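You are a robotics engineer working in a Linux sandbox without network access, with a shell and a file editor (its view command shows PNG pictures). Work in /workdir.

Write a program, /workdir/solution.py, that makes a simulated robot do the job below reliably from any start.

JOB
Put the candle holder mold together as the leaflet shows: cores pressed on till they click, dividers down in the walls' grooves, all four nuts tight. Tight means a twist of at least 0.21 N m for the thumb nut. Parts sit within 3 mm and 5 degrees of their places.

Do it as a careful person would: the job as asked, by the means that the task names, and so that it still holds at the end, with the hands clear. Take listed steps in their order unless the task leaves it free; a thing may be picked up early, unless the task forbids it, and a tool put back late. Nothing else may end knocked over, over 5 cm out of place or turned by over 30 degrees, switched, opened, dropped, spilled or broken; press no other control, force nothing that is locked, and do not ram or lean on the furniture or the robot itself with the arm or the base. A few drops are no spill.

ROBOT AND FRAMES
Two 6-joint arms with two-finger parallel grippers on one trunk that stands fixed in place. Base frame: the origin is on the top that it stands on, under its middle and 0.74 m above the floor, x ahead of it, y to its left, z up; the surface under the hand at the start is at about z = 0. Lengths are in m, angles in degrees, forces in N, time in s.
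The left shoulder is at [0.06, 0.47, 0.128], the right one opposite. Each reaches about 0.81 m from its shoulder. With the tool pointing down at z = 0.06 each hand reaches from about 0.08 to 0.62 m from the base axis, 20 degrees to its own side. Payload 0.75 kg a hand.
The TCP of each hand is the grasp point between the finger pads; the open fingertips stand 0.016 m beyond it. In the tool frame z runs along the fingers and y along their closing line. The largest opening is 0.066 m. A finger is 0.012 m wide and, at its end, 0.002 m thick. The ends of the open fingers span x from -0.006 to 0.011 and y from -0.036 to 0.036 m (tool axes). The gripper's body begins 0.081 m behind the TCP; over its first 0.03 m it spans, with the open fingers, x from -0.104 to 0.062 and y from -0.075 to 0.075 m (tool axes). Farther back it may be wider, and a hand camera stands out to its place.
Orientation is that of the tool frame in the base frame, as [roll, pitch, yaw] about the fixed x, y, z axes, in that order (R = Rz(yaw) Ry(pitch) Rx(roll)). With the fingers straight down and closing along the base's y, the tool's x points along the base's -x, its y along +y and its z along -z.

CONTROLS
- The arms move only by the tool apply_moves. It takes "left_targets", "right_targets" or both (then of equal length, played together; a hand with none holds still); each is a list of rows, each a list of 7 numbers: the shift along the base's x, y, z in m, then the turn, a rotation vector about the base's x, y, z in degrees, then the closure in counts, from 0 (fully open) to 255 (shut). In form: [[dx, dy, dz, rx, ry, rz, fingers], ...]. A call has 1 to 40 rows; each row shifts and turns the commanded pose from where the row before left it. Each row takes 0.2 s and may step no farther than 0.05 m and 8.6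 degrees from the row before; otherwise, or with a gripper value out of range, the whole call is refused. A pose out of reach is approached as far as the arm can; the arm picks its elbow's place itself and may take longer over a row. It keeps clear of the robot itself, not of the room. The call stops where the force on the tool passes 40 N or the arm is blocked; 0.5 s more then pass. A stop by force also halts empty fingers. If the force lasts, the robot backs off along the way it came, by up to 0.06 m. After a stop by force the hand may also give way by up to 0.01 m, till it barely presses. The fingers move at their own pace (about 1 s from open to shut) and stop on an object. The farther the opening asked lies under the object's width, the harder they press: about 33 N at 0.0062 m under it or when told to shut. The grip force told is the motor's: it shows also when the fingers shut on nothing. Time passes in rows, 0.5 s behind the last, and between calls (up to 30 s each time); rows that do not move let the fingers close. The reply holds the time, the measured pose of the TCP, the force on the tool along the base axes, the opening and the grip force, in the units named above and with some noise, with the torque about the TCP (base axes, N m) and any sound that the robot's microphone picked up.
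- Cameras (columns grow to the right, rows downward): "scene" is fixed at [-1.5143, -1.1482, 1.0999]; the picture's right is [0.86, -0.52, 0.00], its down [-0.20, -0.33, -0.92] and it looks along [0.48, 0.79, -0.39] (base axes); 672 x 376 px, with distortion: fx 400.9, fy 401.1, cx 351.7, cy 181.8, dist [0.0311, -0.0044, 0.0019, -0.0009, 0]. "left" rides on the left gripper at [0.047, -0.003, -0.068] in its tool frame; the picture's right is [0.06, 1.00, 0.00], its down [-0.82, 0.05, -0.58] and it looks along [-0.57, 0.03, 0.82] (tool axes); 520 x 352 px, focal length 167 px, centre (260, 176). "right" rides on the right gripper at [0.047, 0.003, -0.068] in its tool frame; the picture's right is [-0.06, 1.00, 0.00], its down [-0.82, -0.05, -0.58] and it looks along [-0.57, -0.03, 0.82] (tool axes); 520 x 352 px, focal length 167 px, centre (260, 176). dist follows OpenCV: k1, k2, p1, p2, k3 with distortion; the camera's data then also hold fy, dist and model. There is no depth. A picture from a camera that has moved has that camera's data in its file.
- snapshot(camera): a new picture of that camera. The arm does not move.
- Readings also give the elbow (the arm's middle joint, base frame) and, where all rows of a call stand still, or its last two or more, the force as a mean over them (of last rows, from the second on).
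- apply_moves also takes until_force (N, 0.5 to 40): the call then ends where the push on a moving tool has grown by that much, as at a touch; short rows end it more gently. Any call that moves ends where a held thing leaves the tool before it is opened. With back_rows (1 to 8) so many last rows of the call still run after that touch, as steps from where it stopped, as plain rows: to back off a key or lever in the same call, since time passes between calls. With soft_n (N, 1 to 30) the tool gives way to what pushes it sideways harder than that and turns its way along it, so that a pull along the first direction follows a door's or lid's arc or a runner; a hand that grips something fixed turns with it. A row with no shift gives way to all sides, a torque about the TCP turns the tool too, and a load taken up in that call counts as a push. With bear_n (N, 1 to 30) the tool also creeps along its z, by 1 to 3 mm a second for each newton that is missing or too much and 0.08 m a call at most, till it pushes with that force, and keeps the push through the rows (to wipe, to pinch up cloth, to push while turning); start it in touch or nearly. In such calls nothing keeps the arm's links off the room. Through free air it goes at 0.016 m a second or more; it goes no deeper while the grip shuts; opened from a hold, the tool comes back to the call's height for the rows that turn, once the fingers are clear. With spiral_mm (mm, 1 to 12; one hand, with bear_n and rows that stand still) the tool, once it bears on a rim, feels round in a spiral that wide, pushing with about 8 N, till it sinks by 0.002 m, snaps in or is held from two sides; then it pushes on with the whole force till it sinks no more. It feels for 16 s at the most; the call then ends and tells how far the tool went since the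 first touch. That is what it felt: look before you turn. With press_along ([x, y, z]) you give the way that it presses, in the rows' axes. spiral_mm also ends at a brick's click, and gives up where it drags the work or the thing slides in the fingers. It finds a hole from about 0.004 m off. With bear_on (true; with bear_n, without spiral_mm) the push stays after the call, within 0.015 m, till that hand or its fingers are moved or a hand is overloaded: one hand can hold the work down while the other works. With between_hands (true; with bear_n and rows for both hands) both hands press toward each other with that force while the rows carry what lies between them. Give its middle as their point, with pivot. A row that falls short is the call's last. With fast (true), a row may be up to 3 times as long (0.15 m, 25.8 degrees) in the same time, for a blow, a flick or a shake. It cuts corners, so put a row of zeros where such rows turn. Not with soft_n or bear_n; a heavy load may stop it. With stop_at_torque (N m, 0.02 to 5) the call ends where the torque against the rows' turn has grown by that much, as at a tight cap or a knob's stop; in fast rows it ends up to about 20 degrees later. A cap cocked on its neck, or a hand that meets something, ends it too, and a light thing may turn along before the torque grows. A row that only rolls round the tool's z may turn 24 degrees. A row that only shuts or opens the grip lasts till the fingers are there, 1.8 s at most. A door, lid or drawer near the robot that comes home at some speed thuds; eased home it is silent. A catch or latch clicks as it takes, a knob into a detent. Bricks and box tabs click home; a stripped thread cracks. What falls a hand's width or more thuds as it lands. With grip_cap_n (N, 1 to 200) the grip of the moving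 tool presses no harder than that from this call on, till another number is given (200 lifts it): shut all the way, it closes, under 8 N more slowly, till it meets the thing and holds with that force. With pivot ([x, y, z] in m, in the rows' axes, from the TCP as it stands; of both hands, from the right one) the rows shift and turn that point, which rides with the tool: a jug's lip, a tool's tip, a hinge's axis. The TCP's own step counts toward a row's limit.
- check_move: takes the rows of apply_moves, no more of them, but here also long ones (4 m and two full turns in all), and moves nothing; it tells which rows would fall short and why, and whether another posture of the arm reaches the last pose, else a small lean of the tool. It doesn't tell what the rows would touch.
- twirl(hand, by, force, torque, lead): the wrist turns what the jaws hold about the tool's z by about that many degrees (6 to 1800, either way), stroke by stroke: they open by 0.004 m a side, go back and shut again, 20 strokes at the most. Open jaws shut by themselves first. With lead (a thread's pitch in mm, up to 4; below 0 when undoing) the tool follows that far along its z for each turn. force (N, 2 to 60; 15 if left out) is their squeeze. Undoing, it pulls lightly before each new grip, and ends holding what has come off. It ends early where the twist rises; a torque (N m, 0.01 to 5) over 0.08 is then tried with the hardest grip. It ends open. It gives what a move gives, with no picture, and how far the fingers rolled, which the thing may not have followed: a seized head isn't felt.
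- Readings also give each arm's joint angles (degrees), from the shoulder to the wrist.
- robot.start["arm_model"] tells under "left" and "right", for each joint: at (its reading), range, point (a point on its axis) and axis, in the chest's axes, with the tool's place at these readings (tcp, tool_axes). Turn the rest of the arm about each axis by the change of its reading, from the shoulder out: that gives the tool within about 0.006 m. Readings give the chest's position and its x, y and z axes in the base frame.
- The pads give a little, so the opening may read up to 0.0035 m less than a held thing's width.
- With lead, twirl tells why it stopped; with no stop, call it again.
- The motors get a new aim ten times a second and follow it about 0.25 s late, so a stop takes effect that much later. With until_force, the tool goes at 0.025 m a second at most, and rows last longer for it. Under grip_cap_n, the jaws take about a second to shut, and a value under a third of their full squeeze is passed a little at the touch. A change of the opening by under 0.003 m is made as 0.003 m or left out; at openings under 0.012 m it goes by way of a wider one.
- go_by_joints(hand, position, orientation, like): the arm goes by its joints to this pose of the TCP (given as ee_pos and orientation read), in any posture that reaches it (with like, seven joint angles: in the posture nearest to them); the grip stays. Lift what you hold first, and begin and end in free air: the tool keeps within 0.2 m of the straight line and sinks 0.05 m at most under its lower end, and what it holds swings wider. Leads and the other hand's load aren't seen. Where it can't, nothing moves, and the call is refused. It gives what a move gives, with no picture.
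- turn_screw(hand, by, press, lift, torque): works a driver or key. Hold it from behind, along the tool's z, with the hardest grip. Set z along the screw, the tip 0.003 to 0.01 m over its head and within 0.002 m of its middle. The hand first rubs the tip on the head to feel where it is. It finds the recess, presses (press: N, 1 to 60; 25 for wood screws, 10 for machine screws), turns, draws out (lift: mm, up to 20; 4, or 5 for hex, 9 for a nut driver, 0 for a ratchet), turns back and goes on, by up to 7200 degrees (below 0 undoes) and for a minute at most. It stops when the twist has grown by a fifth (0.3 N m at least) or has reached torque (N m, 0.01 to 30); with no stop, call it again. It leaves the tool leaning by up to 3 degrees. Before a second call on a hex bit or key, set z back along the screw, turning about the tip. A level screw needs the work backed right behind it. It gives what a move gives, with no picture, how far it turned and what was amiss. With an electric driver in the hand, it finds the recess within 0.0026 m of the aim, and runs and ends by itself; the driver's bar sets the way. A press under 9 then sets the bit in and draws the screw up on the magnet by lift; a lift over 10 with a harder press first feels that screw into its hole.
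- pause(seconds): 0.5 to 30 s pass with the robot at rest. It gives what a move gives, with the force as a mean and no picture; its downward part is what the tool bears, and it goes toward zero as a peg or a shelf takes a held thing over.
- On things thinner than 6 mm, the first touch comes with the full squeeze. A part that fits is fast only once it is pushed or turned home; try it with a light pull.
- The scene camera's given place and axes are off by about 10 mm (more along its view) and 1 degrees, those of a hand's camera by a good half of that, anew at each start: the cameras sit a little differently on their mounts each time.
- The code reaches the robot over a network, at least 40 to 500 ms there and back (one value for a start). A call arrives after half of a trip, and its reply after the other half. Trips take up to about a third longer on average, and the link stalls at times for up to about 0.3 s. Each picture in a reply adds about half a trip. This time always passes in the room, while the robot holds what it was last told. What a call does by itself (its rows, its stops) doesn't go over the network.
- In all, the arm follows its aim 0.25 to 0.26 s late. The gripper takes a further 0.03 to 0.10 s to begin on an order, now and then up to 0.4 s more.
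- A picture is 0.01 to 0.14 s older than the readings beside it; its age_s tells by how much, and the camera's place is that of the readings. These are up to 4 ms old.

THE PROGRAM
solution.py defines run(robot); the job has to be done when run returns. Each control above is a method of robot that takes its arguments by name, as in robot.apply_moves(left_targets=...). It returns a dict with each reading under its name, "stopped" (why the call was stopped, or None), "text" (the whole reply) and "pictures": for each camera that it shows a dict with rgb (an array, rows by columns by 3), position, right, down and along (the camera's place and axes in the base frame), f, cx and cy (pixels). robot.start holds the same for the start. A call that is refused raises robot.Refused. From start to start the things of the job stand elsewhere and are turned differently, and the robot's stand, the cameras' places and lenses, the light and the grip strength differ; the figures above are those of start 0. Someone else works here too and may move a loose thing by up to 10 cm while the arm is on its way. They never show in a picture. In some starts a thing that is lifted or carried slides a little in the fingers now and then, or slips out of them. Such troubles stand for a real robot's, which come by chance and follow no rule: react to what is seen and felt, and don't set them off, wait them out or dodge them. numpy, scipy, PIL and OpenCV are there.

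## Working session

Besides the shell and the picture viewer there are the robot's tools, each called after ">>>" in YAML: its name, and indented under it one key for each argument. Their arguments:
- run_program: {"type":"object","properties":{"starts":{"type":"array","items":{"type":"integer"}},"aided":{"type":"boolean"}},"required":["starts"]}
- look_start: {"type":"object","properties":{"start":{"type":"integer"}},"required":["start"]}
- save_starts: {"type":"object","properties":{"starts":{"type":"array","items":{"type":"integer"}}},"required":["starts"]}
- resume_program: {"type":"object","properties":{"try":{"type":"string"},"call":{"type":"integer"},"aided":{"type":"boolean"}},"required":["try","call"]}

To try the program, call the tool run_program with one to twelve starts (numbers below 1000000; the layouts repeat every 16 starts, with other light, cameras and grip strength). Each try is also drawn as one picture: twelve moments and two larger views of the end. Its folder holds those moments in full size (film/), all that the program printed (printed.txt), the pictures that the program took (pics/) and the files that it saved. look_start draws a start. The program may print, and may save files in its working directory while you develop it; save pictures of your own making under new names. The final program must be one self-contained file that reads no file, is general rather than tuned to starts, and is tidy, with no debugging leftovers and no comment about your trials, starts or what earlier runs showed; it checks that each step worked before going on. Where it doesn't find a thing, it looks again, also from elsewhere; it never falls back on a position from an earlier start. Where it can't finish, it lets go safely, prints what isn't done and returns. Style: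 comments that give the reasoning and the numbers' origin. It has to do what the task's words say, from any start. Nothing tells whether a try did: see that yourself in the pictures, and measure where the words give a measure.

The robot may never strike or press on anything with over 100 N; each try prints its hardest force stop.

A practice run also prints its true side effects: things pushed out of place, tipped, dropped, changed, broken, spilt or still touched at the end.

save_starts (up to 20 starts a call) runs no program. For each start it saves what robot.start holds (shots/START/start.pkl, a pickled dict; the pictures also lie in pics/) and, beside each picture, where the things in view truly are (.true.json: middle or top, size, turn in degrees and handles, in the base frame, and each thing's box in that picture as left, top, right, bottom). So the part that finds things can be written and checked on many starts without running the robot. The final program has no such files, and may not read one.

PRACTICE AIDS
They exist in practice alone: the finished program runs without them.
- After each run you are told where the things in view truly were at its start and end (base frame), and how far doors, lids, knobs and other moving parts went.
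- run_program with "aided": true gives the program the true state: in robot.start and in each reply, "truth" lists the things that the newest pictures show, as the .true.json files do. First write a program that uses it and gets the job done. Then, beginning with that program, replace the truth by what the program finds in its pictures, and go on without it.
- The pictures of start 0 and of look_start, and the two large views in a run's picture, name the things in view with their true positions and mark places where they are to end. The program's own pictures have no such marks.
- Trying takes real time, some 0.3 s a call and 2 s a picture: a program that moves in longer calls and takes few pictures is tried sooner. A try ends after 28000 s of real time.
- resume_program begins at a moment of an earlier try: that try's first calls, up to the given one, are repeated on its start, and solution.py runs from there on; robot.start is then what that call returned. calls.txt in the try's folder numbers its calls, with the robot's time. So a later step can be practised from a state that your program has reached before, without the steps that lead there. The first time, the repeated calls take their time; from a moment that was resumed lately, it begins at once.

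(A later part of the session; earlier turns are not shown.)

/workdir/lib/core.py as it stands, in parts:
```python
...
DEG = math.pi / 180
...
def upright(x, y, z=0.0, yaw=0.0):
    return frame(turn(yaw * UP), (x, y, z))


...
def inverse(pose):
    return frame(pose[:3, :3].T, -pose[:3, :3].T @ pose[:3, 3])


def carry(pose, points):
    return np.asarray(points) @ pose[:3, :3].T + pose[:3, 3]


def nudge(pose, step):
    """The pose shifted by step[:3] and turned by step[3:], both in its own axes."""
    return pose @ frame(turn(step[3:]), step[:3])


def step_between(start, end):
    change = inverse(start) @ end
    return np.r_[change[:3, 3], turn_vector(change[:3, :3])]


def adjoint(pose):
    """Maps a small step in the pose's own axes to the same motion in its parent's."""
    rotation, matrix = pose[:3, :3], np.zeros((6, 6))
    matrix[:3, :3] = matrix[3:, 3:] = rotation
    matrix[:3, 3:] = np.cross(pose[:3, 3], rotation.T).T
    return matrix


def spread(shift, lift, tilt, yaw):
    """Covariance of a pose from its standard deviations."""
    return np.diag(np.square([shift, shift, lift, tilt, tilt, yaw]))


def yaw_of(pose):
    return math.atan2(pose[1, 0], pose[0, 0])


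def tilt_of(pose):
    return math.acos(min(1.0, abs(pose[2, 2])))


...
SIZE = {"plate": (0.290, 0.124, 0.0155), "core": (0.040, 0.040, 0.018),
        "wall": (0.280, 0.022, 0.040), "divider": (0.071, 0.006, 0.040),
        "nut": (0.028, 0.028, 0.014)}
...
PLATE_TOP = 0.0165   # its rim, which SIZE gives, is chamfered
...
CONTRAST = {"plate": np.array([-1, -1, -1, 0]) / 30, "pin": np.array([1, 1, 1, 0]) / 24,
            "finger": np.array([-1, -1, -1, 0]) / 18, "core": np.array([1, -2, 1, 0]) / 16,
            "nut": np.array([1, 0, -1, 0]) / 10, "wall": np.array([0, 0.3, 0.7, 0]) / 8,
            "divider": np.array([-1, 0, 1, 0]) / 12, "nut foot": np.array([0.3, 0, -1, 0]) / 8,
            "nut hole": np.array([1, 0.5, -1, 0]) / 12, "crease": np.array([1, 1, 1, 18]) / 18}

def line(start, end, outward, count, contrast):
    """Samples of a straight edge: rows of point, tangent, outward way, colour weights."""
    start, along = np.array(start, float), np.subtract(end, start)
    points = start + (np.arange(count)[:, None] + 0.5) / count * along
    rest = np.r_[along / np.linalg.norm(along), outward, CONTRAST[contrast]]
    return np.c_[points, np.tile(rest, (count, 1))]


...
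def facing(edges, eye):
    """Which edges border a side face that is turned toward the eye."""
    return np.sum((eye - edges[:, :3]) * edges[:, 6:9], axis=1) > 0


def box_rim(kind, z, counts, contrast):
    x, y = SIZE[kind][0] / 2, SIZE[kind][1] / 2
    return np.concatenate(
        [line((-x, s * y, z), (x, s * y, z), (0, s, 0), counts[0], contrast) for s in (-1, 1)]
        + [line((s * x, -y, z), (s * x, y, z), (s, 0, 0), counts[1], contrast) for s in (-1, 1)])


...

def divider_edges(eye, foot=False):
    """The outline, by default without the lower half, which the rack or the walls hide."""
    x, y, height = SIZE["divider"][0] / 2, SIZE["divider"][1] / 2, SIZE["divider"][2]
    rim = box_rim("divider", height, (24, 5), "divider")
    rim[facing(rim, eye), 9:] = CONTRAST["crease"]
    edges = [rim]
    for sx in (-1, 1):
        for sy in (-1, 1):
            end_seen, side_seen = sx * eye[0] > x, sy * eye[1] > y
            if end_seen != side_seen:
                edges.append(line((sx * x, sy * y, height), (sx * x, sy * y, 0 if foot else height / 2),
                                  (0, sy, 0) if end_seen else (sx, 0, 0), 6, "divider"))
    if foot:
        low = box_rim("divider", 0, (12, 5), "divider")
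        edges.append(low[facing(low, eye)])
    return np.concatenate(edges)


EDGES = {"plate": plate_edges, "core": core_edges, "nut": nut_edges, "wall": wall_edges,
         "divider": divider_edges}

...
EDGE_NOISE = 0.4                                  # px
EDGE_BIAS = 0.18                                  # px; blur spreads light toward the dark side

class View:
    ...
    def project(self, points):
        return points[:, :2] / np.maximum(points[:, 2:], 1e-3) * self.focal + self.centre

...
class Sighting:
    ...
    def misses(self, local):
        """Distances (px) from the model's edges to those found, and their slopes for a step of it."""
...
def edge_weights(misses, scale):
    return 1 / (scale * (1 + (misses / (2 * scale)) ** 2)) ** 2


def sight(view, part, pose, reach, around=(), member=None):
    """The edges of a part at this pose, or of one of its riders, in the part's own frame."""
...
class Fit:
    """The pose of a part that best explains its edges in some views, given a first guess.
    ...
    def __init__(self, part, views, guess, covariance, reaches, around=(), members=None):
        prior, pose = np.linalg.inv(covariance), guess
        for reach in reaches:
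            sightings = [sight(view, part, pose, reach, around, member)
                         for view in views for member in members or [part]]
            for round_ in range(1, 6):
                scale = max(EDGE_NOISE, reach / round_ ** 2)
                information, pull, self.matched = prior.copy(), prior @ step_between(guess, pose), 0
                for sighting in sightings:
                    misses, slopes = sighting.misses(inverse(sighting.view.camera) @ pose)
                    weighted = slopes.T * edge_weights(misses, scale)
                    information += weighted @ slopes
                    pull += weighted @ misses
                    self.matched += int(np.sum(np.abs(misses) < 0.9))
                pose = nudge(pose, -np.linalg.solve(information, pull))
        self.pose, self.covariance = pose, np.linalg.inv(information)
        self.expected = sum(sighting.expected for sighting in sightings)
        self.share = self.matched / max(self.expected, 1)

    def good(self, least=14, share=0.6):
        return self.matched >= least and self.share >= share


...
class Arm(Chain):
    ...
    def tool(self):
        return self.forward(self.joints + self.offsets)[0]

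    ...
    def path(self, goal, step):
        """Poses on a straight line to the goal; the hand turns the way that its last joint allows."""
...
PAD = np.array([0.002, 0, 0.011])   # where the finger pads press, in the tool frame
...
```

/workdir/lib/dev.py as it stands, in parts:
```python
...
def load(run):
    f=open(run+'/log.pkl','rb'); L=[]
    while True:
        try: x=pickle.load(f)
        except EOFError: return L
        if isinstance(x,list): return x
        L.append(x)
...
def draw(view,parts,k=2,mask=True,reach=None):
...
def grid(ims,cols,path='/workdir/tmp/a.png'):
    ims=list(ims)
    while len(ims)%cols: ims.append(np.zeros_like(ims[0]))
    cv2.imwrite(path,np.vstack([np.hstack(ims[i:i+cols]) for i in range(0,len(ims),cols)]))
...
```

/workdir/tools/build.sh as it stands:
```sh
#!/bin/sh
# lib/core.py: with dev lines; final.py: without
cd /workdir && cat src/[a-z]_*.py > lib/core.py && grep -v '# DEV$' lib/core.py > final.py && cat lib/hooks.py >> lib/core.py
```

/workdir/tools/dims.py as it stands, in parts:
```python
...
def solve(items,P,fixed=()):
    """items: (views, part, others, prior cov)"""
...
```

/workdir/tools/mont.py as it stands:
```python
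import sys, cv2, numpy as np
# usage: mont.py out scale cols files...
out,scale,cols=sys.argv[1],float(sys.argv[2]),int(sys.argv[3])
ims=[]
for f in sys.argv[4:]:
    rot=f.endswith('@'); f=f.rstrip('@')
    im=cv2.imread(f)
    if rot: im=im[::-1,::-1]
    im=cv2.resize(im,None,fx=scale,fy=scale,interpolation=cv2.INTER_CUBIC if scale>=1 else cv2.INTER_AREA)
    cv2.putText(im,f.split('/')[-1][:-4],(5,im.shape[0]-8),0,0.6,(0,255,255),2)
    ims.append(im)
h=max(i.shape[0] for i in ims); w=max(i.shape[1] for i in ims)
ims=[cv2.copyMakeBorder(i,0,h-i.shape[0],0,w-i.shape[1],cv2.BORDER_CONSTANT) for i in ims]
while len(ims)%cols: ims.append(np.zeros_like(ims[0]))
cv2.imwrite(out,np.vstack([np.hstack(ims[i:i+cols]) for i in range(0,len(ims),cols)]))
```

```bash
cd /workdir && python tools/mont.py tmp/a.png 1 2 runs/016_start5/v0186_aim.jpg runs/016_start5/v0188_aim.jpg runs/016_start5/v0199_aim.jpg runs/016_start5/v0528_aim.jpg; python -c "
import cv2; print(cv2.imread('tmp/a.png').shape)"
```

```text
(1408, 2080, 3)
```

View /workdir/tmp/a.png

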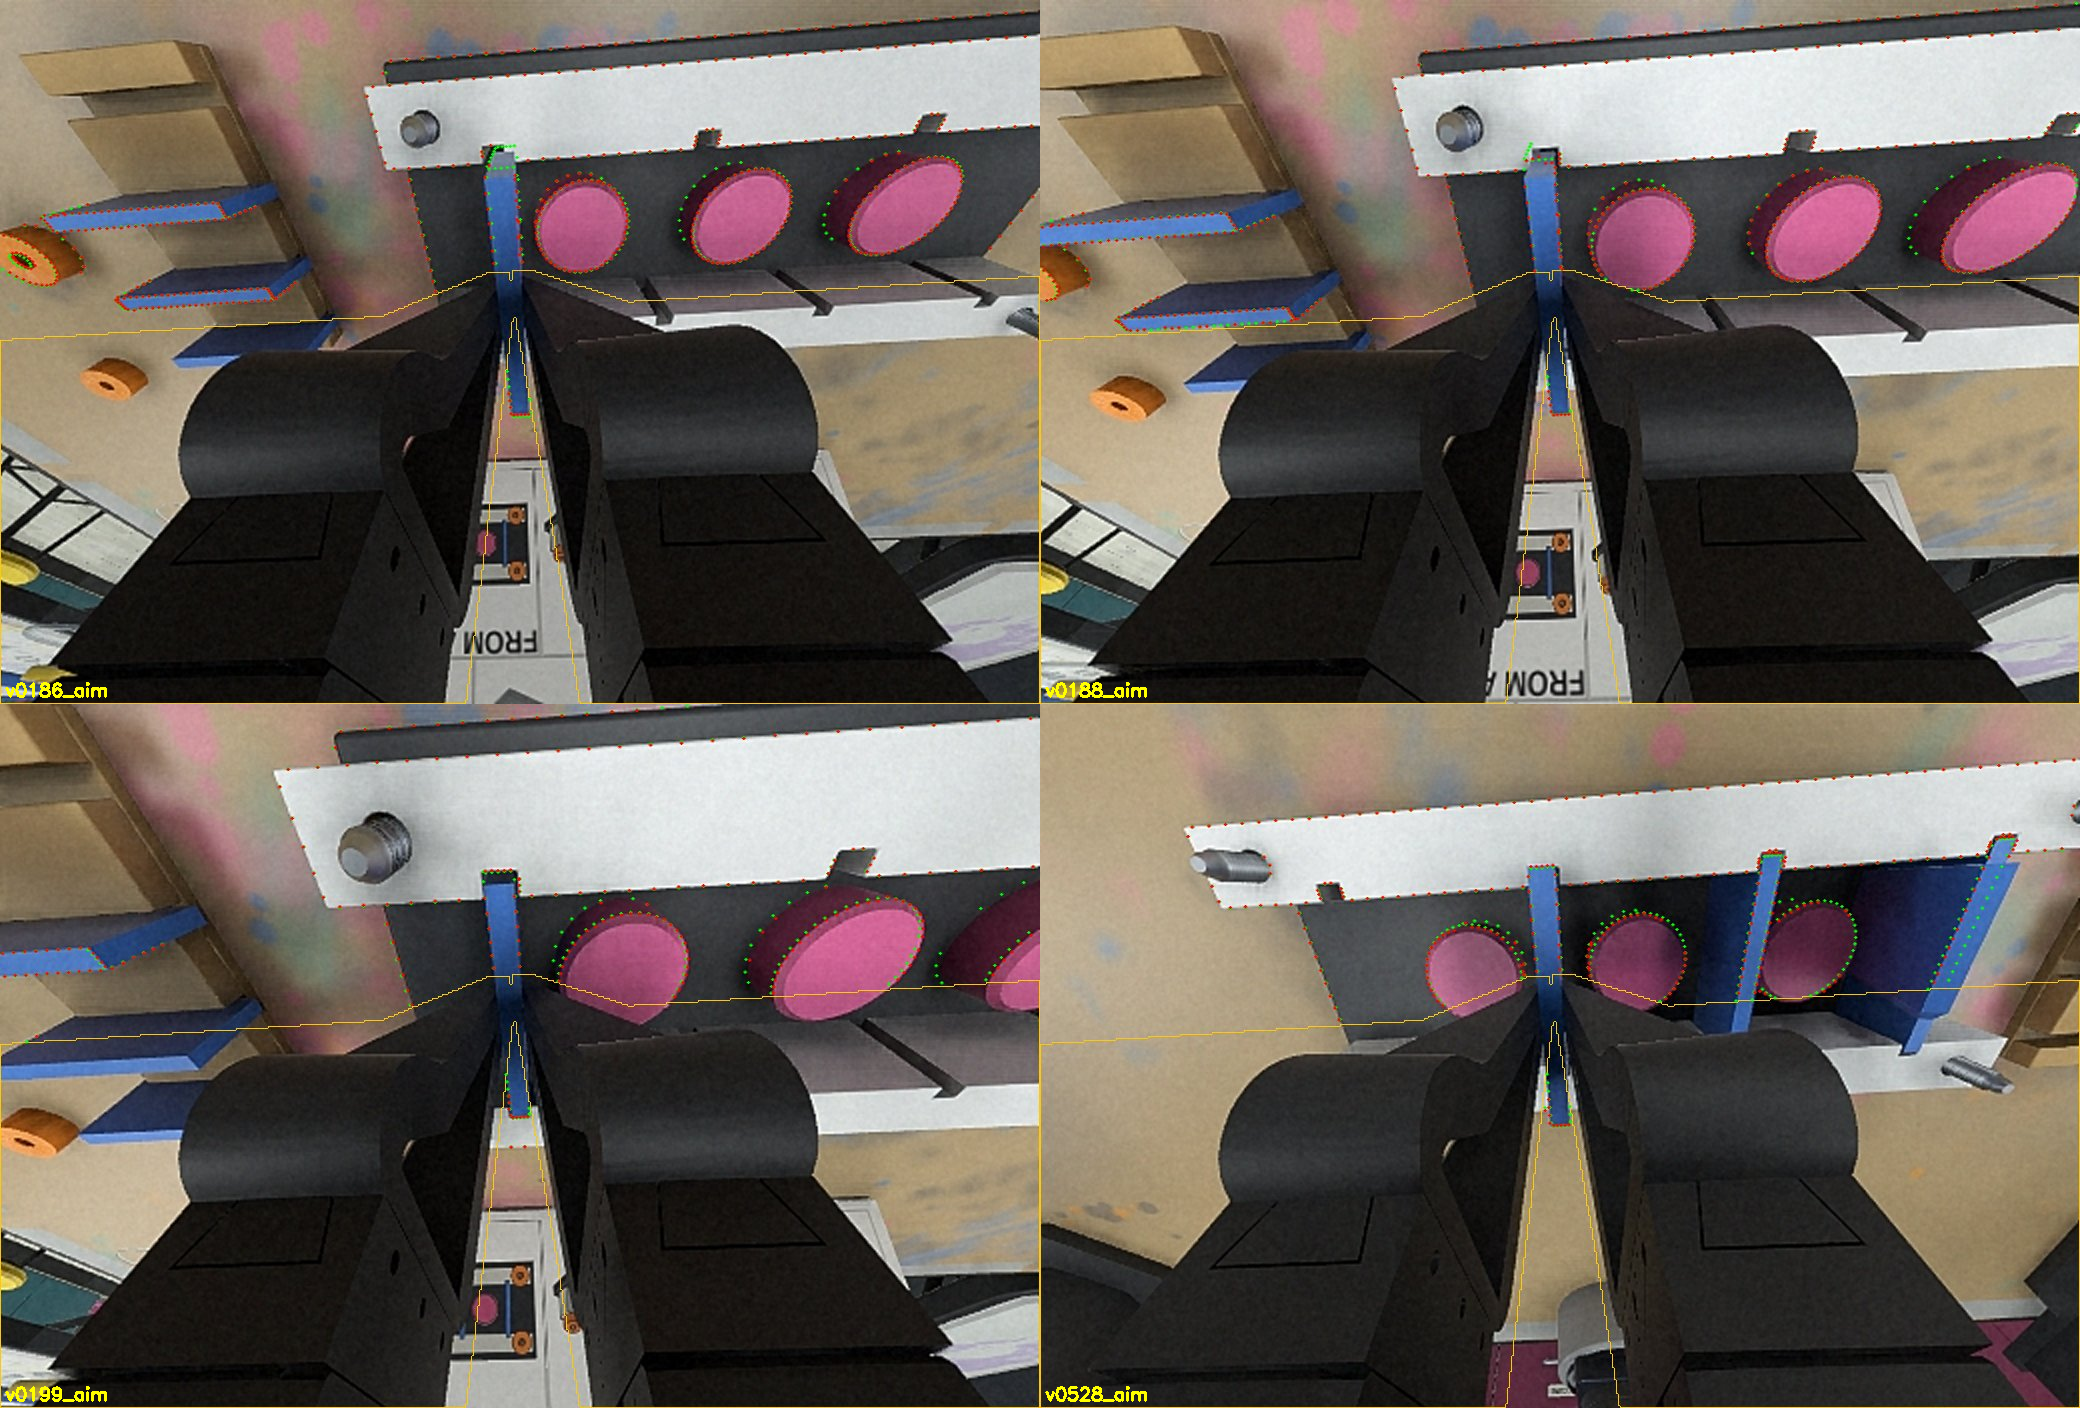

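```bash
cd /workdir && for r in 016_start0 016_start12; do n=$(grep -n "left the tool" runs/$r/log.txt | head -1 | cut -d: -f1); sed -n "$((n-6)),$((n+5))p" runs/$r/log.txt | cut -c1-330; done; grep -n "" runs/016_start8/log.txt | sed -n '/\[784\]/,/\[799\]/p' | cut -c1-220
```

```text
[141]     check wall [ 0.15 -0.28  0.4 ] [-0.16  0.11  0.02] 109/110 sd [0.22 0.74 0.38] 
[141]        est-truth (rel plate) [-0.32 -0.32  0.13] tilt 0 plate [0.207, -0.013, 0.038] 108.0
[141] plan wall left direct 1.6 from [295.85 179.88] to [  0.  -42.5] lean 0
[144]     locate wall [-0.67 -0.44  0.39] [-0.01  0.13 -0.13] 121/121 sd [0.16 0.11 0.24] 
[146]    at left tcp [299.03 181.67  38.8 ] err [-0.61 -1.22 -0.41] F [ 0.2  0.3 -0.9] op 40.5 t 276.5
[147]    shut left tcp [299.02 181.17  38.8 ] err [-0.61 -0.72 -0.41] F [-0.3  0.6  1.2] op 21.4 t 277.5
[148]    < apply_moves stopped in row 5 (left hand): the held thing left the tool; the commanded pose is now the measured one ['stopped in row 5 (left hand): the held thing left the tool; the commanded pose is now the measured one']
[148] TROUBLE the left arm stopped: stopped in row 5 (left hand): the held thing left the tool; the commanded pose is now the measured one
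[174] find_mold [(1411, 1615), (1413, 1608), (1410, 1615)] [207.71 -15.54]
[174] loose [('nut', [487.0, -200.0, 0.0]), ('nut', [550.0, -286.0, 0.0]), ('nut', [422.0, -175.0, 0.0]), ('nut', [363.0, -329.0, 0.0]), ('divider', [271.0, -258.0, 6.0]), ('divider', [307.0, -258.0, 6.0]), ('divider', [379.0, -258.0, 6.0]), ('divider', [343.0, -258.0, 6.0])]
[174] TROUBLE no loose wall is in sight
[198] find_mold [(1388, 1577), (1389, 1574), (1389, 1579)] [207.82 -15.65]
[120]     check core [-0.05 -0.08  0.21] [ 0.13 -0.23 -0.62] 48/48 sd [0.35 0.35 0.46] 
[120]        est-truth (rel plate) [ 0.33  0.24 -0.38] tilt 0 plate [0.28, 0.025, 0.038] -90.0
[120] plan wall left direct 1.6 from [342.08 400.14] to [  0.  -42.5] lean 0
[125]     locate wall [ 0.6  -0.7   0.74] [-0.01  0.21 -0.15] 119/119 sd [0.14 0.11 0.22] 
[127]    at left tcp [343.04 401.43  38.2 ] err [ 0.23 -0.49  0.55] F [ 0.2 -0.1 -0.3] op 40.5 t 260.6
[128]    shut left tcp [342.33 400.92  38.41] err [0.93 0.02 0.34] F [0.1 0.6 0. ] op 21.4 t 261.8
[129]    < apply_moves stopped in row 6 (left hand): the held thing left the tool; the commanded pose is now the measured one ['stopped in row 6 (left hand): the held thing left the tool; the commanded pose is now the measured one']
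[129] TROUBLE the left arm stopped: stopped in row 6 (left hand): the held thing left the tool; the commanded pose is now the measured one
[155] find_mold [(1019, 1182), (1020, 1181)] [278.47  26.32]
[155] loose [('wall', [265.0, 248.0, 0.0]), ('wall', [341.0, 405.0, 0.0]), ('nut', [163.0, 17.0, 0.0]), ('nut', [406.0, -200.0, 0.0]), ('nut', [299.0, -313.0, 0.0]), ('nut', [179.0, -327.0, 0.0]), ('divider', [329.0, -204.0, 6.0]), ('divider', [257.0, -204.0, 6.0]), ('divider', [293.0, -204.0, 6.0]), ('divider', [221.0, -204.0, 
[155] plan wall left direct 1.6 from [341.34 404.82] to [  0.  -42.5] lean 0
[158]     locate wall [ 0.29 -0.24  0.71] [ 0.    0.26 -0.09] 120/120 sd [0.14 0.11 0.22] 
825:[784]    turned left tcp [231.92 191.62  76.27] err [ 0.64 -0.28  1.41] F [ 1.1 -2.8 -0.6] op 28.4 t 1417.7
826:[784]     roll -159 torque [0.07, 0.0, 0.1] 8.1
827:[788]     locate plate [-0.11 -0.13 -0.57] [ 0.41 -0.25  0.08] 87/123 sd [0.07 0.14 0.15] 
828:[788]     nut nut [0.48 0.82 1.36] [  0.2    0.06 180.  ] 33/38 sd [0.14 0.08 0.18] 
829:[788]        est-truth (rel plate) [ 1.2  -0.29  1.35] tilt 0 plate [0.19, 0.069, 0.038] -90.0
830:[789]    stroke left tcp [232.5  192.42  77.06] err [-0.02 -1.21  0.6 ] F [ 0.1  0.5 -0.6] op 38.4 t 1425.4
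831:[791]    gripped left tcp [231.72 191.42  76.78] err [ 0.75 -0.21  0.88] F [-0.1 -1.4  3.3] op 28.2 t 1428.6
832:[792]    < apply_moves stopped in row 21 (left hand): the torque grew by the amount asked; the commanded pose is now the measured one ['stopped in row 21 (left hand): the torque grew by the amount asked; the commande
833:[792]    turned left tcp [236.77 191.57  76.35] err [-4.3  -0.36  1.31] F [0.3 0.4 1.8] op 24.7 t 1434.1
834:[792]     roll -135 torque [-0.01, -0.01, -0.14] 9.3
835:[796]     locate plate [ 2.41  1.49 -0.12] [-0.   -0.   -0.47] 5/115 sd [0.21 0.45 0.44] BAD
836:[796]     nut nut [0.   0.   1.36] [  0.  -0. 180.] 0/35 sd [1. 1. 2.] BAD
837:[796]        est-truth (rel plate) [-11.81   4.71   1.59] tilt 0 plate [0.197, 0.038, 0.038] -96.0
838:[798]     final 159.5 158.0 torque [0.01, 0.01, 0.03] [234.13 192.41  76.01] [-96.0]
839:[799]     final 158.0 156.0 torque [0.04, 0.02, 0.05] [234.64 192.22  75.6 ] [-96.0]
```

```bash
cd /workdir && cat > tmp/q.py <<'E'
import sys; sys.path.insert(0,'lib')
import dev, numpy as np
for run in ['016_start0','016_start12']:
    L=dev.load('runs/'+run)
    for i,(n,k,r) in enumerate(L):
        if r.get('stopped'):
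            for j in range(i-2,i+2):
                n,k,r=L[j]; side='left' if 'left_targets' in k else 'right'
                rows=np.array(k.get(side+'_targets',[[0]*7]))
                print(run,j,n,side,len(rows),rows[:,:3].sum(0)*1e3,r.get('time_s'),r.get(side+'_ee_pos'),r.get(side+'_gripper_width'),r.get(side+'_grasp_force'),r.get('stopped'))
                if j==i: print((rows[:,:6]*[1e3,1e3,1e3,1,1,1]).round(0)); print(r['text'][:200], r['text'][-400:])
E
python tmp/q.py
```

```text
016_start0 146 apply_moves left 7 [  0.48  -0.47 -19.46] 276.5 [0.2975, 0.1846, 0.0381] 0.0405 0.1 None
016_start0 147 apply_moves left 1 [0. 0. 0.] 277.5 [0.2975, 0.1841, 0.0381] 0.0214 33.0 None
016_start0 148 apply_moves left 23 [ -48.79 -182.58  102.92] 279.1 [0.2982, 0.1827, 0.1302] 0.0 22.1 stopped in row 5 (left hand): the held thing left the tool; the commanded pose is now the measured one
[[  3.  -2.  18.  -1.  -1.  -0.]
 [ -1.   0.  24.  -0.   0.  -0.]
 [ -1.   1.  24.  -0.   0.  -0.]
 [ -1.   1.  24.  -0.   0.  -0.]
 [ -0.   0.  12.  -0.   0.  -0.]
 [ -3.  -9.  -7.   1.   1.  -3.]
 [ -4. -14.   0.  -0.  -0.  -6.]
 [ -4. -14.   0.  -0.  -0.  -6.]
 [ -4. -14.   0.  -0.  -0.  -6.]
 [ -4. -14.   0.  -0.  -0.  -6.]
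 [ -4. -14.   0.  -0.  -0.  -6.]
 [ -4. -14.   0.  -0.  -0.  -6.]
 [ -4. -14.   0.  -0.  -0.  -6.]
 [ -4. -14.   0.  -0.  -0.  -6.]
 [ -4. -14.   0.  -0.  -0.  -6.]
 [ -4. -14.   1.  -0.  -0.  -6.]
 [ -4. -14.   1.  -0.  -0.  -6.]
 [ -4. -14.   1.  -0.  -0.  -6.]
 [ -2.  -7.   0.  -0.  -0.  -3.]
 [ -0.   1.  -4.   0.   0.   0.]
 [  0.   0.   0.   0.   0.   0.]
 [  0.   0.   0.   0.   0.   0.]
 [  3.   2.   5.  -0.  -0.   1.]]
time_s: 279.1
left_ee_pos: [0.2982, 0.1827, 0.1302]
left_orientation: [179.8, -0.5, -176.9]
left_force: [-0.7, 0.6, -2.3]
left_ft_torque: [-0.02, -0.03, 0.02]
left_gripper_width: 0.0
left_grasp_force:  0.0498
right_grasp_force: 0.1
right_joint angles: [14.4, -32.2, 0.0, 117.2, 2.8, 94.7, 18.1]
right_elbow: [-0.046, -0.497, 0.4141]
left joints allow a turn about the tool's z of: [220.0, -120.0]
chest position: [0.0, 0.0001, 0.1278]
chest axes: [[1.0, 0.0, 0.0], [0.0, 1.0, 0.0], [0.0, 0.0, 1.0]]
stopped in row 5 (left hand): the held thing left the tool; the commanded pose is now the measured one
016_start0 149 apply_moves left 1 [0. 0. 0.] 280.1 [0.298, 0.1827, 0.1304] 0.0101 0.0 None
016_start12 127 apply_moves left 7 [ -0.08   0.09 -20.08] 260.6 [0.347, 0.3985, 0.0375] 0.0405 0.2 None
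016_start12 128 apply_moves left 1 [0. 0. 0.] 261.8 [0.3463, 0.398, 0.0377] 0.0214 33.3 None
016_start12 129 apply_moves left 26 [ -29.07 -379.85  106.2 ] 263.7 [0.3451, 0.3939, 0.1319] 0.0 22.7 stopped in row 6 (left hand): the held thing left the tool; the commanded pose is now the measured one
[[  2.  -1.  17.  -0.  -1.   0.]
 [ -1.   0.  24.   0.  -0.   0.]
 [ -1.   0.  24.   0.  -0.   0.]
 [ -1.   0.  24.   0.  -0.   0.]
 [ -0.   0.  12.   0.   0.   0.]
 [ -1. -14.  -6.   0.   1.  -4.]
 [ -2. -24.   0.   0.  -0.  -6.]
 [ -2. -24.   0.   0.  -0.  -6.]
 [ -2. -24.   0.   0.  -0.  -6.]
 [ -2. -24.   0.   0.  -0.  -6.]
 [ -2. -24.   0.   0.  -0.  -6.]
 [ -2. -24.   0.  -0.  -0.  -6.]
 [ -2. -24.   0.   0.  -0.  -6.]
 [ -2. -24.   0.   0.  -0.  -6.]
 [ -2. -24.   1.   0.  -0.  -6.]
 [ -2. -24.   1.   0.  -0.  -6.]
 [ -2. -24.   1.   0.  -0.  -6.]
 [ -2. -24.   1.   0.  -0.  -6.]
 [ -2. -23.   1.   0.  -0.  -6.]
 [ -2. -23.   1.   0.  -0.  -6.]
 [ -2. -23.   1.   0.  -0.  -6.]
 [ -1. -12.   0.  -0.  -0.  -3.]
 [  0.  -0.  -1.  -0.  -0.   0.]
 [  0.   0.   0.   0.   0.   0.]
 [  0.   0.   0.   0.   0.   0.]
 [  2.   3.   4.  -0.  -0.   1.]]
time_s: 263.7
left_ee_pos: [0.3451, 0.3939, 0.1319]
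left_orientation: [-179.2, 1.0, -174.1]
left_force: [-0.6, 0.5, -1.5]
left_ft_torque: [0.02, -0.06, 0.04]
left_gripper_width: 0.0
left_grasp_force:  499
right_grasp_force: 0.0
right_joint angles: [15.2, -32.3, 0.0, 117.2, -0.3, 95.8, 12.2]
right_elbow: [-0.0459, -0.499, 0.4129]
left joints allow a turn about the tool's z of: [190.0, -150.0]
chest position: [-0.0, -0.0001, 0.1281]
chest axes: [[1.0, 0.0, 0.0], [0.0, 1.0, 0.0], [0.0, 0.0, 1.0]]
stopped in row 6 (left hand): the held thing left the tool; the commanded pose is now the measured one
016_start12 130 apply_moves left 1 [0. 0. 0.] 264.7 [0.3451, 0.3935, 0.1321] 0.0099 0.0 None
```

```bash
cd /workdir && grep -E "plan divider|landed divider|  seen|TROUBLE" runs/016_start12/log.txt | sed -n '/plan divider/,$p' | cut -c1-110 | sed -E 's/ +/ /g' | paste - - | head -30; ls runs/016_start12/v0[234]*aim.jpg | head -60 | tr '\n' ' ' | sed 's/runs.016_start12.//g'
```

```text
[193] plan divider right direct 2.1 from [ 220.95 -204.09] to [-103.5 0. ] lean 0	[205] landed divider 0 aim [0. 0.] at [-2.16 1.61] -1.3
[206] seen [-3.17 1.82] 0.3	[210] landed divider 1 aim [0. 0.] at [-1.03 -1.16] -4.8
[211] seen [ 0.57 -0.56] -4.7	[222] plan divider right direct 3.4 from [ 328.97 -203.68] to [-34.5 0. ] lean 0
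[233] landed divider 0 aim [0. 0.] at [0.9 3.56] 1.3	[234] seen [2.94 3.58] 1.0
[238] landed divider 1 aim [0. 0.] at [-0.08 0.15] -6.2	[239] seen [ 2.18 -0.14] -6.3
[250] plan divider right direct 6.0 from [ 257.15 -203.99] to [34.5 0. ] lean -18	[261] landed divider 0 aim [0. 0.] at [ 0.33 -0.34] -6.3
[262] seen [0.27 0.56] -6.0	[269] plan divider right relay 5.3 from [ 293.08 -203.62] to [155. -35.] lean 0
[283] plan divider left direct 1.3 from [154.24 -32.85] to [103.5 0. ] lean 0	[295] landed divider 0 aim [0. 0.] at [ 0.42 -0.2 ] -6.4
[296] seen [-2.36 0.47] -6.5	[312] landed divider 1 aim [0. 0.] at [ 1.73 -2.17] 0.4
[313] seen [ 2.12 -2.07] 5.0	[317] landed divider 2 aim [0. 0.] at [ 1.67 -2.6 ] 1.6
[318] seen [ 4.04 -2.07] 3.1	[322] landed divider 3 aim [0. 0.] at [ 0.51 -2.17] -0.2
[323] seen [ 3.28 -1.89] 2.3	[327] landed divider 4 aim [0. 0.] at [-1.09 -0.89] -6.5
[328] seen [-1.91 -0.6 ] -4.3	[344] landed divider 5 aim [0. 0.] at [ 0.77 -1.63] -0.5
[345] seen [ 3.12 -1.21] 1.8	[349] landed divider 6 aim [0. 0.] at [0.1 0.71] -6.4
[350] seen [-0.88 0.36] -3.2	[366] landed divider 7 aim [0.25 0. ] at [-0.12 -0.58] -2.4
[367] seen [ 4.52 -0.26] 1.2	[371] landed divider 8 aim [0.25 0. ] at [-1.61 -0.65] -6.5
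[372] seen [-1.22 -0.16] -6.6	[388] landed divider 9 aim [0.25 0. ] at [-1.13 -1.27] -5.9
[389] seen [-2.35 -0.94] -3.3	[405] landed divider 10 aim [0.25 0. ] at [ 2.41 -1.63] 1.1
[406] seen [ 3.51 -1.32] 3.2	[410] landed divider 11 aim [0.25 0. ] at [ 1.9 -0.81] 0.7
[411] seen [ 3.41 -0.45] 2.2	[412] TROUBLE the divider does not go into its place
[438] TROUBLE no loose divider is in sight	[462] TROUBLE no loose divider is in sight
v0202_aim.jpg v0204_aim.jpg v0206_aim.jpg v0209_aim.jpg v0211_aim.jpg v0214_aim.jpg v0218_aim.jpg v0230_aim.jpg v0232_aim.jpg v0234_aim.jpg v0237_aim.jpg v0239_aim.jpg v0242_aim.jpg v0246_aim.jpg v0258_aim.jpg v0260_aim.jpg v0262_aim.jpg v0265_aim.jpg v0292_aim.jpg v0294_aim.jpg v0296_aim.jpg v0299_aim.jpg v0303_aim.jpg v0307_aim.jpg v0311_aim.jpg v0313_aim.jpg v0316_aim.jpg v0318_aim.jpg v0321_aim.jpg v0323_aim.jpg v0326_aim.jpg v0328_aim.jpg v0331_aim.jpg v0335_aim.jpg v0339_aim.jpg v0343_aim.jpg v0345_aim.jpg v0348_aim.jpg v0350_aim.jpg v0353_aim.jpg v0357_aim.jpg v0361_aim.jpg v0365_aim.jpg v0367_aim.jpg v0370_aim.jpg v0372_aim.jpg v0375_aim.jpg v0379_aim.jpg v0383_aim.jpg v0387_aim.jpg v0389_aim.jpg v0392_aim.jpg v0396_aim.jpg v0400_aim.jpg v0404_aim.jpg v0406_aim.jpg v0409_aim.jpg v0411_aim.jpg 
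```

```bash
cd /workdir && cat > tools/shots.py <<'E'
import sys,pickle; sys.path.insert(0,'/workdir/lib')
import core as c, dev, numpy as np, cv2
def shots(run):
    f=open(f'/workdir/runs/{run}/shots.pkl','rb')
    while True:
        try: yield pickle.load(f)
        except EOFError: return
def crop(view,pt,w=40,h=40,k=5,im=None):
    u=view.project(c.carry(c.inverse(view.camera),[pt]))[0]; x,y=int(u[0]-w/2),int(u[1]-h/2)
    im=view.raw[:,:,::-1] if im is None else im; s=im.shape[1]//view.raw.shape[1]
    im=cv2.copyMakeBorder(np.ascontiguousarray(im),200*s,200*s,200*s,200*s,cv2.BORDER_CONSTANT)
    x,y=np.clip(x,-200,600),np.clip(y,-200,400)
    return cv2.resize(im[(y+200)*s:(y+200+h)*s,(x+200)*s:(x+200+w)*s],(w*k,h*k),interpolation=cv2.INTER_CUBIC)
E
cat > tmp/q.py <<'E'
import sys; sys.path.insert(0,'tools')
from shots import *
ims=[]
for run,ns in [('016_start5',[186,188,199,347,349,375,377,526]),('016_start12',[202,204,230,258,292,294,311,313]),('016_start8',None)]:
    S=[s for s in shots(run) if s[1]=='aim' and s[4].kind=='divider']
    if ns is None: S=S[1::max(1,len(S)//8)][:8]
    else: S=[s for s in S if s[0] in ns]
    while len(S)<8: S.append(S[-1])
    row=[[],[]]
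    for n,tag,v,parts,p,T in S:
        e=c.carry(c.inverse(p.pose),v.camera[:3,3]); s=np.sign(e[0])
        a=crop(v,c.carry(p.pose,(s*.0355,0,.03)),40,40); cv2.putText(a,str(n),(2,14),0,.5,(0,255,255),1)
        row[0].append(a); row[1].append(crop(v,c.carry(p.pose,(-s*.0355,0,.04)),40,20))
    ims+= [np.vstack([a,b]) for a,b in zip(*row)]
dev.grid(ims,8)
E
python tmp/q.py
```

```text
(no output)
```

View /workdir/tmp/a.png

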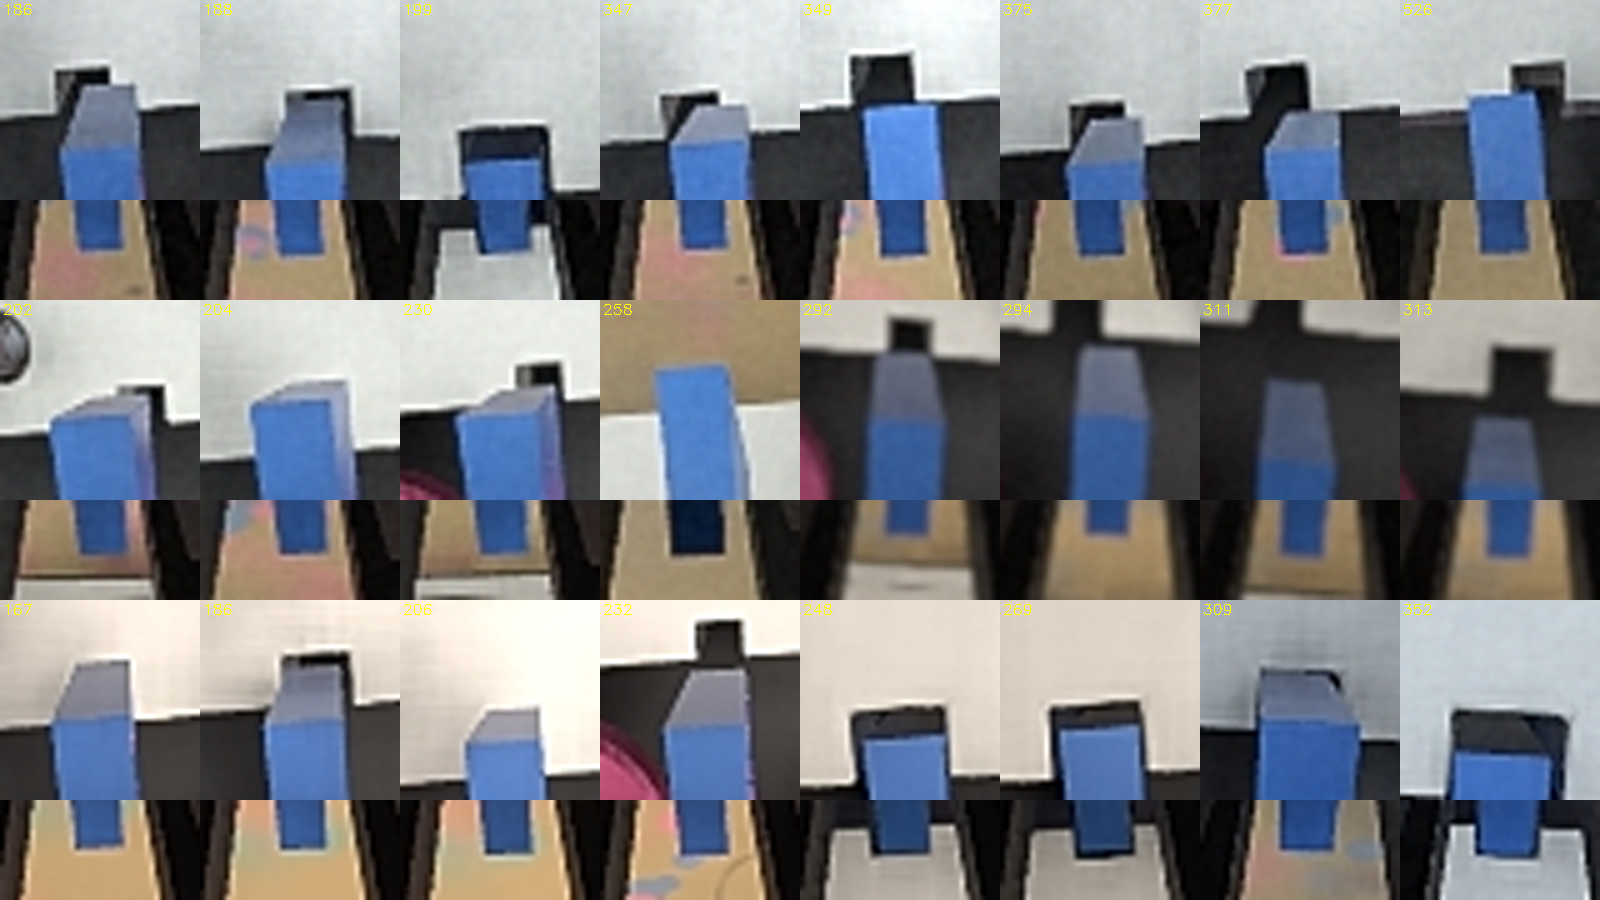

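```bash
cd /workdir && python - <<'E'
import re
p='src/b_parts.py'; s=open(p).read()
s=s.replace('''            "nut hole": np.array([1, 0.5, -1, 0]) / 12, "crease": np.array([1, 1, 1, 18]) / 18}''',
'''            "nut hole": np.array([1, 0.5, -1, 0]) / 12, "crease": np.array([1, 1, 1, 18]) / 18,
            "blue crease": np.array([-1, 0, 1, 9]) / 9}''')
old=s[s.index('def divider_edges'):s.index('EDGES = {')]
new='''def divider_edges(eye, foot=False):
    """The outline, by default without the lower half, which the rack or the walls hide.

    An end face is seen at a glancing angle, and looks grey rather than blue."""
    x, y, height = SIZE["divider"][0] / 2, SIZE["divider"][1] / 2, SIZE["divider"][2]
    rim = box_rim("divider", height, (20, 8), "divider")
    rim[facing(rim, eye), 9:] = CONTRAST["blue crease"]
    edges = [rim]
    for sx in (-1, 1):
        end_seen = sx * eye[0] > x
        for sy in (-1, 1):
            if end_seen != (sy * eye[1] > y):
                edges.append(line((sx * x, sy * y, height), (sx * x, sy * y, 0 if foot else height / 2),
                                  *(((0, sy, 0), 4, "crease") if end_seen else ((sx, 0, 0), 6, "divider"))))
        if foot and sx * eye[0] > x + 0.004:
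            edges.append(line((sx * x, 0.0006 - y, 0), (sx * x, y - 0.0006, 0), (sx, 0, 0), 6, "crease"))
    return np.concatenate(edges)


'''
s=s.replace(old,new); open(p,'w').write(s)
E
sh tools/build.sh; cat > tmp/q.py <<'E'
import sys; sys.path.insert(0,'tools')
from shots import *
from core import *
out=[];ims=[]
for run in ['016_start5','016_start12','016_start8']:
    held=None; last=None
    for n,tag,v,parts,p,T in shots(run):
        if tag=='above': held=None
        if not(tag=='aim' and p.kind=='divider'): continue
        plate=parts[0]
        if held is None: held=inverse(v.tool)@p.pose
        lever=adjoint(inverse(held)@upright(*PAD))
        cov=lever@np.diag(np.square([0.002,0.0003,0.003,0.3*DEG,3*DEG,0.3*DEG]))@lever.T
        old=p.pose; p.pose=v.tool@held
        fit=Fit(p,[v],p.pose,cov,(8,4,3,2),parts)
        if fit.good(): held=inverse(v.tool)@fit.pose
        Tt=[t for t in T if dev.KIND.get(t['name'])=='divider']; P=[t for t in T if dev.KIND.get(t['name'])=='plate'][0]
        res=[]
        for pose in (old,fit.pose):
            mid=carry(pose,(0,0,.02)); t=min(Tt,key=lambda t:np.linalg.norm(t['centre']-mid)); pm=carry(plate.pose,(0,0,.0375))
            d=(mid-pm)-(np.array(t['centre'])-P['centre']); d=v.tool[:3,:3].T@d; res+=list(d*1e3)+[tilt_of(pose)/DEG-t['tilt']]
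        out.append(res+[fit.good(),fit.share,*np.sqrt(np.diag(fit.covariance))[[0,2]]*1e3, n])
    o=np.array(out); out=[]
    print(run,len(o),'old mean',o[:,:4].mean(0),'sd',o[:,:4].std(0),'| new mean',o[:,4:8].mean(0),'sd',o[:,4:8].std(0),'good',o[:,8].mean(),o[:,9:12].mean(0))
    print(o[np.abs(o[:,4:7]).max(1)>2.5][:8,4:])
E
python tmp/q.py
```

```text
016_start5 157 old mean [ 0.3   0.36 -2.2   0.21] sd [1.28 1.12 1.52 1.  ] | new mean [ 0.58  0.3  -2.77  0.83] sd [0.95 0.96 1.33 1.3 ] good 0.9745222929936306 [0.82 0.64 0.54]
[[  0.55   0.53  -2.56   2.75   1.     0.86   0.91   0.77 195.  ]
 [  0.73  -0.    -2.99  -1.72   1.     0.78   0.92   0.77 229.  ]
 [  0.37  -0.18  -3.03   1.87   1.     0.81   0.93   0.75 233.  ]
 [  1.41  -1.    -3.09  -0.23   1.     0.84   0.11   0.15 239.  ]
 [  0.96   0.21  -2.82  -1.75   1.     0.81   0.9    0.72 247.  ]
 [  0.56  -0.53  -2.67  -0.12   1.     0.81   0.9    0.72 251.  ]
 [  0.56   0.16  -2.98   1.83   1.     0.82   0.84   0.65 261.  ]
 [  1.07  -0.    -3.58  -1.07   1.     0.92   0.73   0.56 266.  ]]
016_start12 58 old mean [ 2.03 -0.26 -2.28 -0.21] sd [2.02 0.65 1.56 1.45] | new mean [ 1.36 -0.16 -2.02  0.64] sd [1.62 0.6  1.9  1.8 ] good 0.9827586206896551 [0.87 0.41 0.38]
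[[  2.3   -0.36  -3.94   2.03   1.     0.86   0.81   0.68 299.  ]
 [  2.66   0.02  -3.62   2.52   1.     0.86   0.84   0.7  303.  ]
 [  2.95  -0.06  -3.6    2.77   1.     0.83   0.86   0.72 307.  ]
 [  1.87   0.27  -3.31  -0.99   1.     0.91   0.26   0.26 328.  ]
 [  2.11   1.16  -3.85   1.75   1.     0.82   0.77   0.69 331.  ]
 [  2.54   1.15  -3.41  -0.68   1.     0.84   0.75   0.67 335.  ]
 [  2.89   0.26  -3.33   3.05   1.     0.82   0.76   0.67 339.  ]
 [  2.09   0.59  -3.39  -2.2    1.     0.8    0.53   0.48 345.  ]]
016_start8 55 old mean [ 1.32  0.35 -1.61  0.14] sd [1.14 0.55 0.88 1.12] | new mean [ 0.55  0.32 -1.18  0.21] sd [0.8  0.51 0.63 0.74] good 1.0 [0.86 0.43 0.4 ]
[[  2.29  -0.82  -2.59   1.16   1.     0.84   0.71   0.62 176.  ]
 [  2.46  -0.33  -2.63   0.76   1.     0.86   0.09   0.15 203.  ]]
```

```bash
cd /workdir && cat > tmp/q.py <<'E'
import sys; sys.path.insert(0,'tools')
from shots import *
from core import *
for run in ['016_start5','016_start12','016_start8']:
    out=[]
    for n,tag,v,parts,p,T in shots(run):
        if not(tag in('aim','done') and p.kind=='divider'): continue
        plate=parts[0]
        Tt=[t for t in T if dev.KIND.get(t['name'])=='divider']; mid=carry(p.pose,(0,0,.02)); t=min(Tt,key=lambda t:np.linalg.norm(t['centre']-mid))
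        if t['centre'][2]>.0375 or t['tilt']>0: continue
        loc=inverse(plate.pose)@p.pose; g=plate.pose@upright(*loc[:2,3],PLATE_TOP,yaw_of(loc)); p.pose=g
        fit=Fit(p,[v],g,spread(.002,.00001,.01*DEG,.5*DEG),(6,3,2),parts)
        s=sight(v,p,fit.pose,3,parts); m,sl=s.misses(inverse(v.camera)@fit.pose); P=s.points; e=carry(inverse(fit.pose),v.camera[:3,3]); sg=np.sign(e[0])
        top=P[:,2]>.0399
        r=[]
        for sel,ax in ((top&(sg*P[:,0]>.0354),0),(top&(sg*P[:,0]<-.0354),0),(top&(P[:,1]>.0029),1),(top&(P[:,1]<-.0029),1)):
            r.append(np.median(-m[sel]/np.abs(sl[sel,ax]))*1e3 if sel.sum()>1 else np.nan)
        out.append([n,tag=='done',v.arm.side=='left',r[0]+r[1],r[2]+r[3],(plate.pose[2,3])*1e3,e[2]*1e3,t['centre'][2]*1e3])
    print(run,t.get('size')); o=np.array(out); print(o[::max(1,len(o)//8)]); print(np.nanmean(o,0))
E
python tmp/q.py
```

```text
016_start5 [0.071, 0.006, 0.04]
[[182.     0.     0.     0.29   0.24   0.51 115.5   37.  ]
 [233.     0.     0.     2.27   0.16  -0.01 110.69  37.  ]
 [365.     1.     0.     0.78   0.2    1.43 179.19  37.  ]
 [444.     0.     0.      nan   0.11   0.45 103.9   37.  ]
 [487.     0.     0.      nan   0.1    0.31  99.46  37.  ]
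 [516.     1.     0.     0.12   0.32   0.71 153.85  37.  ]
 [573.     0.     0.     2.41   0.31  -0.51 124.34  37.  ]
 [624.     0.     0.     1.98   0.25  -0.51 123.67  37.  ]
 [688.     0.     0.     2.21   0.29  -0.51 123.42  37.  ]]
[482.94   0.04   0.     1.59   0.27   0.05 115.97  37.  ]
016_start12 [0.071, 0.006, 0.04]
[[218.     0.     0.     1.25   0.17   0.22 113.16  37.  ]
 [222.     1.     0.     0.56   0.44   0.2  169.83  37.  ]
 [246.     0.     0.     0.83   0.15   0.1  114.59  37.  ]
 [250.     1.     0.     0.59   0.53  -0.01 169.94  37.  ]
 [265.     0.     0.      nan   0.2    0.2  121.63  37.  ]
 [269.     1.     0.     0.63   0.58   0.77 177.58  37.  ]
 [303.     0.     1.     1.05   0.36  -0.26 113.21  37.  ]
 [307.     0.     1.     0.93   0.35  -0.13 112.57  37.  ]
 [339.     0.     1.     1.08   0.37  -0.02 116.67  37.  ]
 [353.     0.     1.     1.17   0.39  -0.1  119.35  37.  ]
 [383.     0.     1.     1.04   0.42  -0.11 116.96  37.  ]
 [392.     0.     1.     2.17   0.36  -0.03 116.96  37.  ]]
[295.58   0.25   0.5    1.03   0.36   0.07 130.21  37.  ]
016_start8 [0.071, 0.006, 0.04]
[[176.     0.     0.     1.54   0.2   -0.54 111.01  37.  ]
 [180.     0.     0.     1.44   0.17  -0.32 110.7   37.  ]
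 [189.     0.     0.     0.93   0.17  -0.1  110.85  37.  ]
 [193.     0.     0.     0.6    0.2   -0.21 111.27  37.  ]
 [197.     0.     0.     0.56   0.17  -0.32 111.15  37.  ]
 [220.     0.     0.     0.81   0.14   0.09 114.01  37.  ]
 [224.     1.     0.     0.63   0.21   0.29 172.38  37.  ]
 [248.     0.     0.     0.56   0.22  -0.15 111.77  37.  ]
 [252.     0.     0.     0.52   0.18  -0.08 111.95  37.  ]
 [265.     0.     0.     0.39   0.21   0.07 112.12  37.  ]
 [269.     0.     0.     0.3    0.12  -0.01 112.23  37.  ]
 [282.     1.     0.     0.42   0.17   0.17 170.33  37.  ]
 [320.     1.     1.     0.3   -0.02  -0.39 156.86  37.  ]
 [390.     0.     1.      nan   0.11  -1.   100.69  37.  ]
 [394.     1.     1.     0.43   0.03  -0.62 159.62  37.  ]]
[253.27   0.27   0.2    0.67   0.15  -0.21 125.13  37.  ]
```

```bash
cd /workdir && python - <<'E'
p='src/c_vision.py'; s=open(p).read()
old=s[s.index("            for round_ in range(1, 6):\n                scale = max(EDGE_NOISE, reach"):s.index("                pose = nudge(pose, -np.linalg.solve(information, pull))")]
new='''            swells = np.zeros(len(sightings))
            for round_ in range(1, 6):
                scale = max(EDGE_NOISE, reach / round_ ** 2)
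                information, pull, self.matched = prior.copy(), prior @ step_between(guess, pose), 0
                for i, sighting in enumerate(sightings):
                    misses, slopes = sighting.misses(inverse(sighting.view.camera) @ pose)
                    weights = edge_weights(misses - swells[i], scale)
                    # Blur swells or shrinks a whole outline a little, which must not pass for nearness.
                    blend = weights / (weights.sum() + EDGE_SWELL ** -2)
                    swells[i] = blend @ misses
                    information += (slopes.T * weights) @ (slopes - blend @ slopes)
                    pull += (slopes.T * weights) @ (misses - swells[i])
                    self.matched += int(np.sum(np.abs(misses - swells[i]) < 0.9))
'''
s=s.replace(old,new)
s=s.replace('''EDGE_BIAS = 0.18 ''','''EDGE_SWELL = 0.25                                 # px
EDGE_BIAS = 0.18 ''')
open(p,'w').write(s)
E
sh tools/build.sh; cat > tmp/q.py <<'E'
import sys; sys.path.insert(0,'tools')
from shots import *
from core import *
out=[];ims=[]
for run in ['016_start5','016_start12','016_start8']:
    held=None; last=None
    for n,tag,v,parts,p,T in shots(run):
        if tag=='above': held=None
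        if not(tag=='aim' and p.kind=='divider'): continue
        plate=parts[0]
        if held is None: held=inverse(v.tool)@p.pose
        lever=adjoint(inverse(held)@upright(*PAD))
        cov=lever@np.diag(np.square([0.002,0.0003,0.003,0.3*DEG,3*DEG,0.3*DEG]))@lever.T
        old=p.pose; p.pose=v.tool@held
        fit=Fit(p,[v],p.pose,cov,(8,4,3,2),parts)
        if fit.good(): held=inverse(v.tool)@fit.pose
        Tt=[t for t in T if dev.KIND.get(t['name'])=='divider']; P=[t for t in T if dev.KIND.get(t['name'])=='plate'][0]
        res=[]
        for pose in (old,fit.pose):
            mid=carry(pose,(0,0,.02)); t=min(Tt,key=lambda t:np.linalg.norm(t['centre']-mid)); pm=carry(plate.pose,(0,0,.0375))
            d=(mid-pm)-(np.array(t['centre'])-P['centre']); d=v.tool[:3,:3].T@d; res+=list(d*1e3)+[tilt_of(pose)/DEG-t['tilt']]
        out.append(res+[fit.good(),fit.share,*np.sqrt(np.diag(fit.covariance))[[0,2]]*1e3, n])
        if abs(res[6])>3 and len(ims)<16 and n%2:
            p.pose=fit.pose; im=dev.draw(v,[p],4,False,2); s=np.sign(carry(inverse(p.pose),v.camera[:3,3])[0])
            a=crop(v,c.carry(p.pose,(s*.0355,0,.03)),40,40,im=im); cv2.putText(a,str(n),(2,14),0,.5,(0,255,255),1)
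            ims.append(np.vstack([a,crop(v,c.carry(p.pose,(-s*.0355,0,.04)),40,20,im=im)]))
    o=np.array(out); out=[]
    print(run,len(o),'old mean',o[:,:4].mean(0),'sd',o[:,:4].std(0),'| new mean',o[:,4:8].mean(0),'sd',o[:,4:8].std(0),'good',o[:,8].mean(),o[:,9:12].mean(0))
if ims: dev.grid(ims,8)
print(len(ims))
E
python tmp/q.py
```

```text
016_start5 157 old mean [ 0.3   0.36 -2.2   0.21] sd [1.28 1.12 1.52 1.  ] | new mean [ 0.33  0.3  -2.33  0.52] sd [0.98 0.96 1.34 1.17] good 0.9808917197452229 [0.83 0.9  0.85]
016_start12 58 old mean [ 2.03 -0.26 -2.28 -0.21] sd [2.02 0.65 1.56 1.45] | new mean [ 1.23 -0.18 -1.78  0.58] sd [1.76 0.6  2.12 1.77] good 0.9827586206896551 [0.87 0.61 0.62]
016_start8 55 old mean [ 1.32  0.35 -1.61  0.14] sd [1.14 0.55 0.88 1.12] | new mean [ 0.48  0.31 -1.06  0.16] sd [0.78 0.51 0.64 0.66] good 1.0 [0.86 0.59 0.62]
16
```

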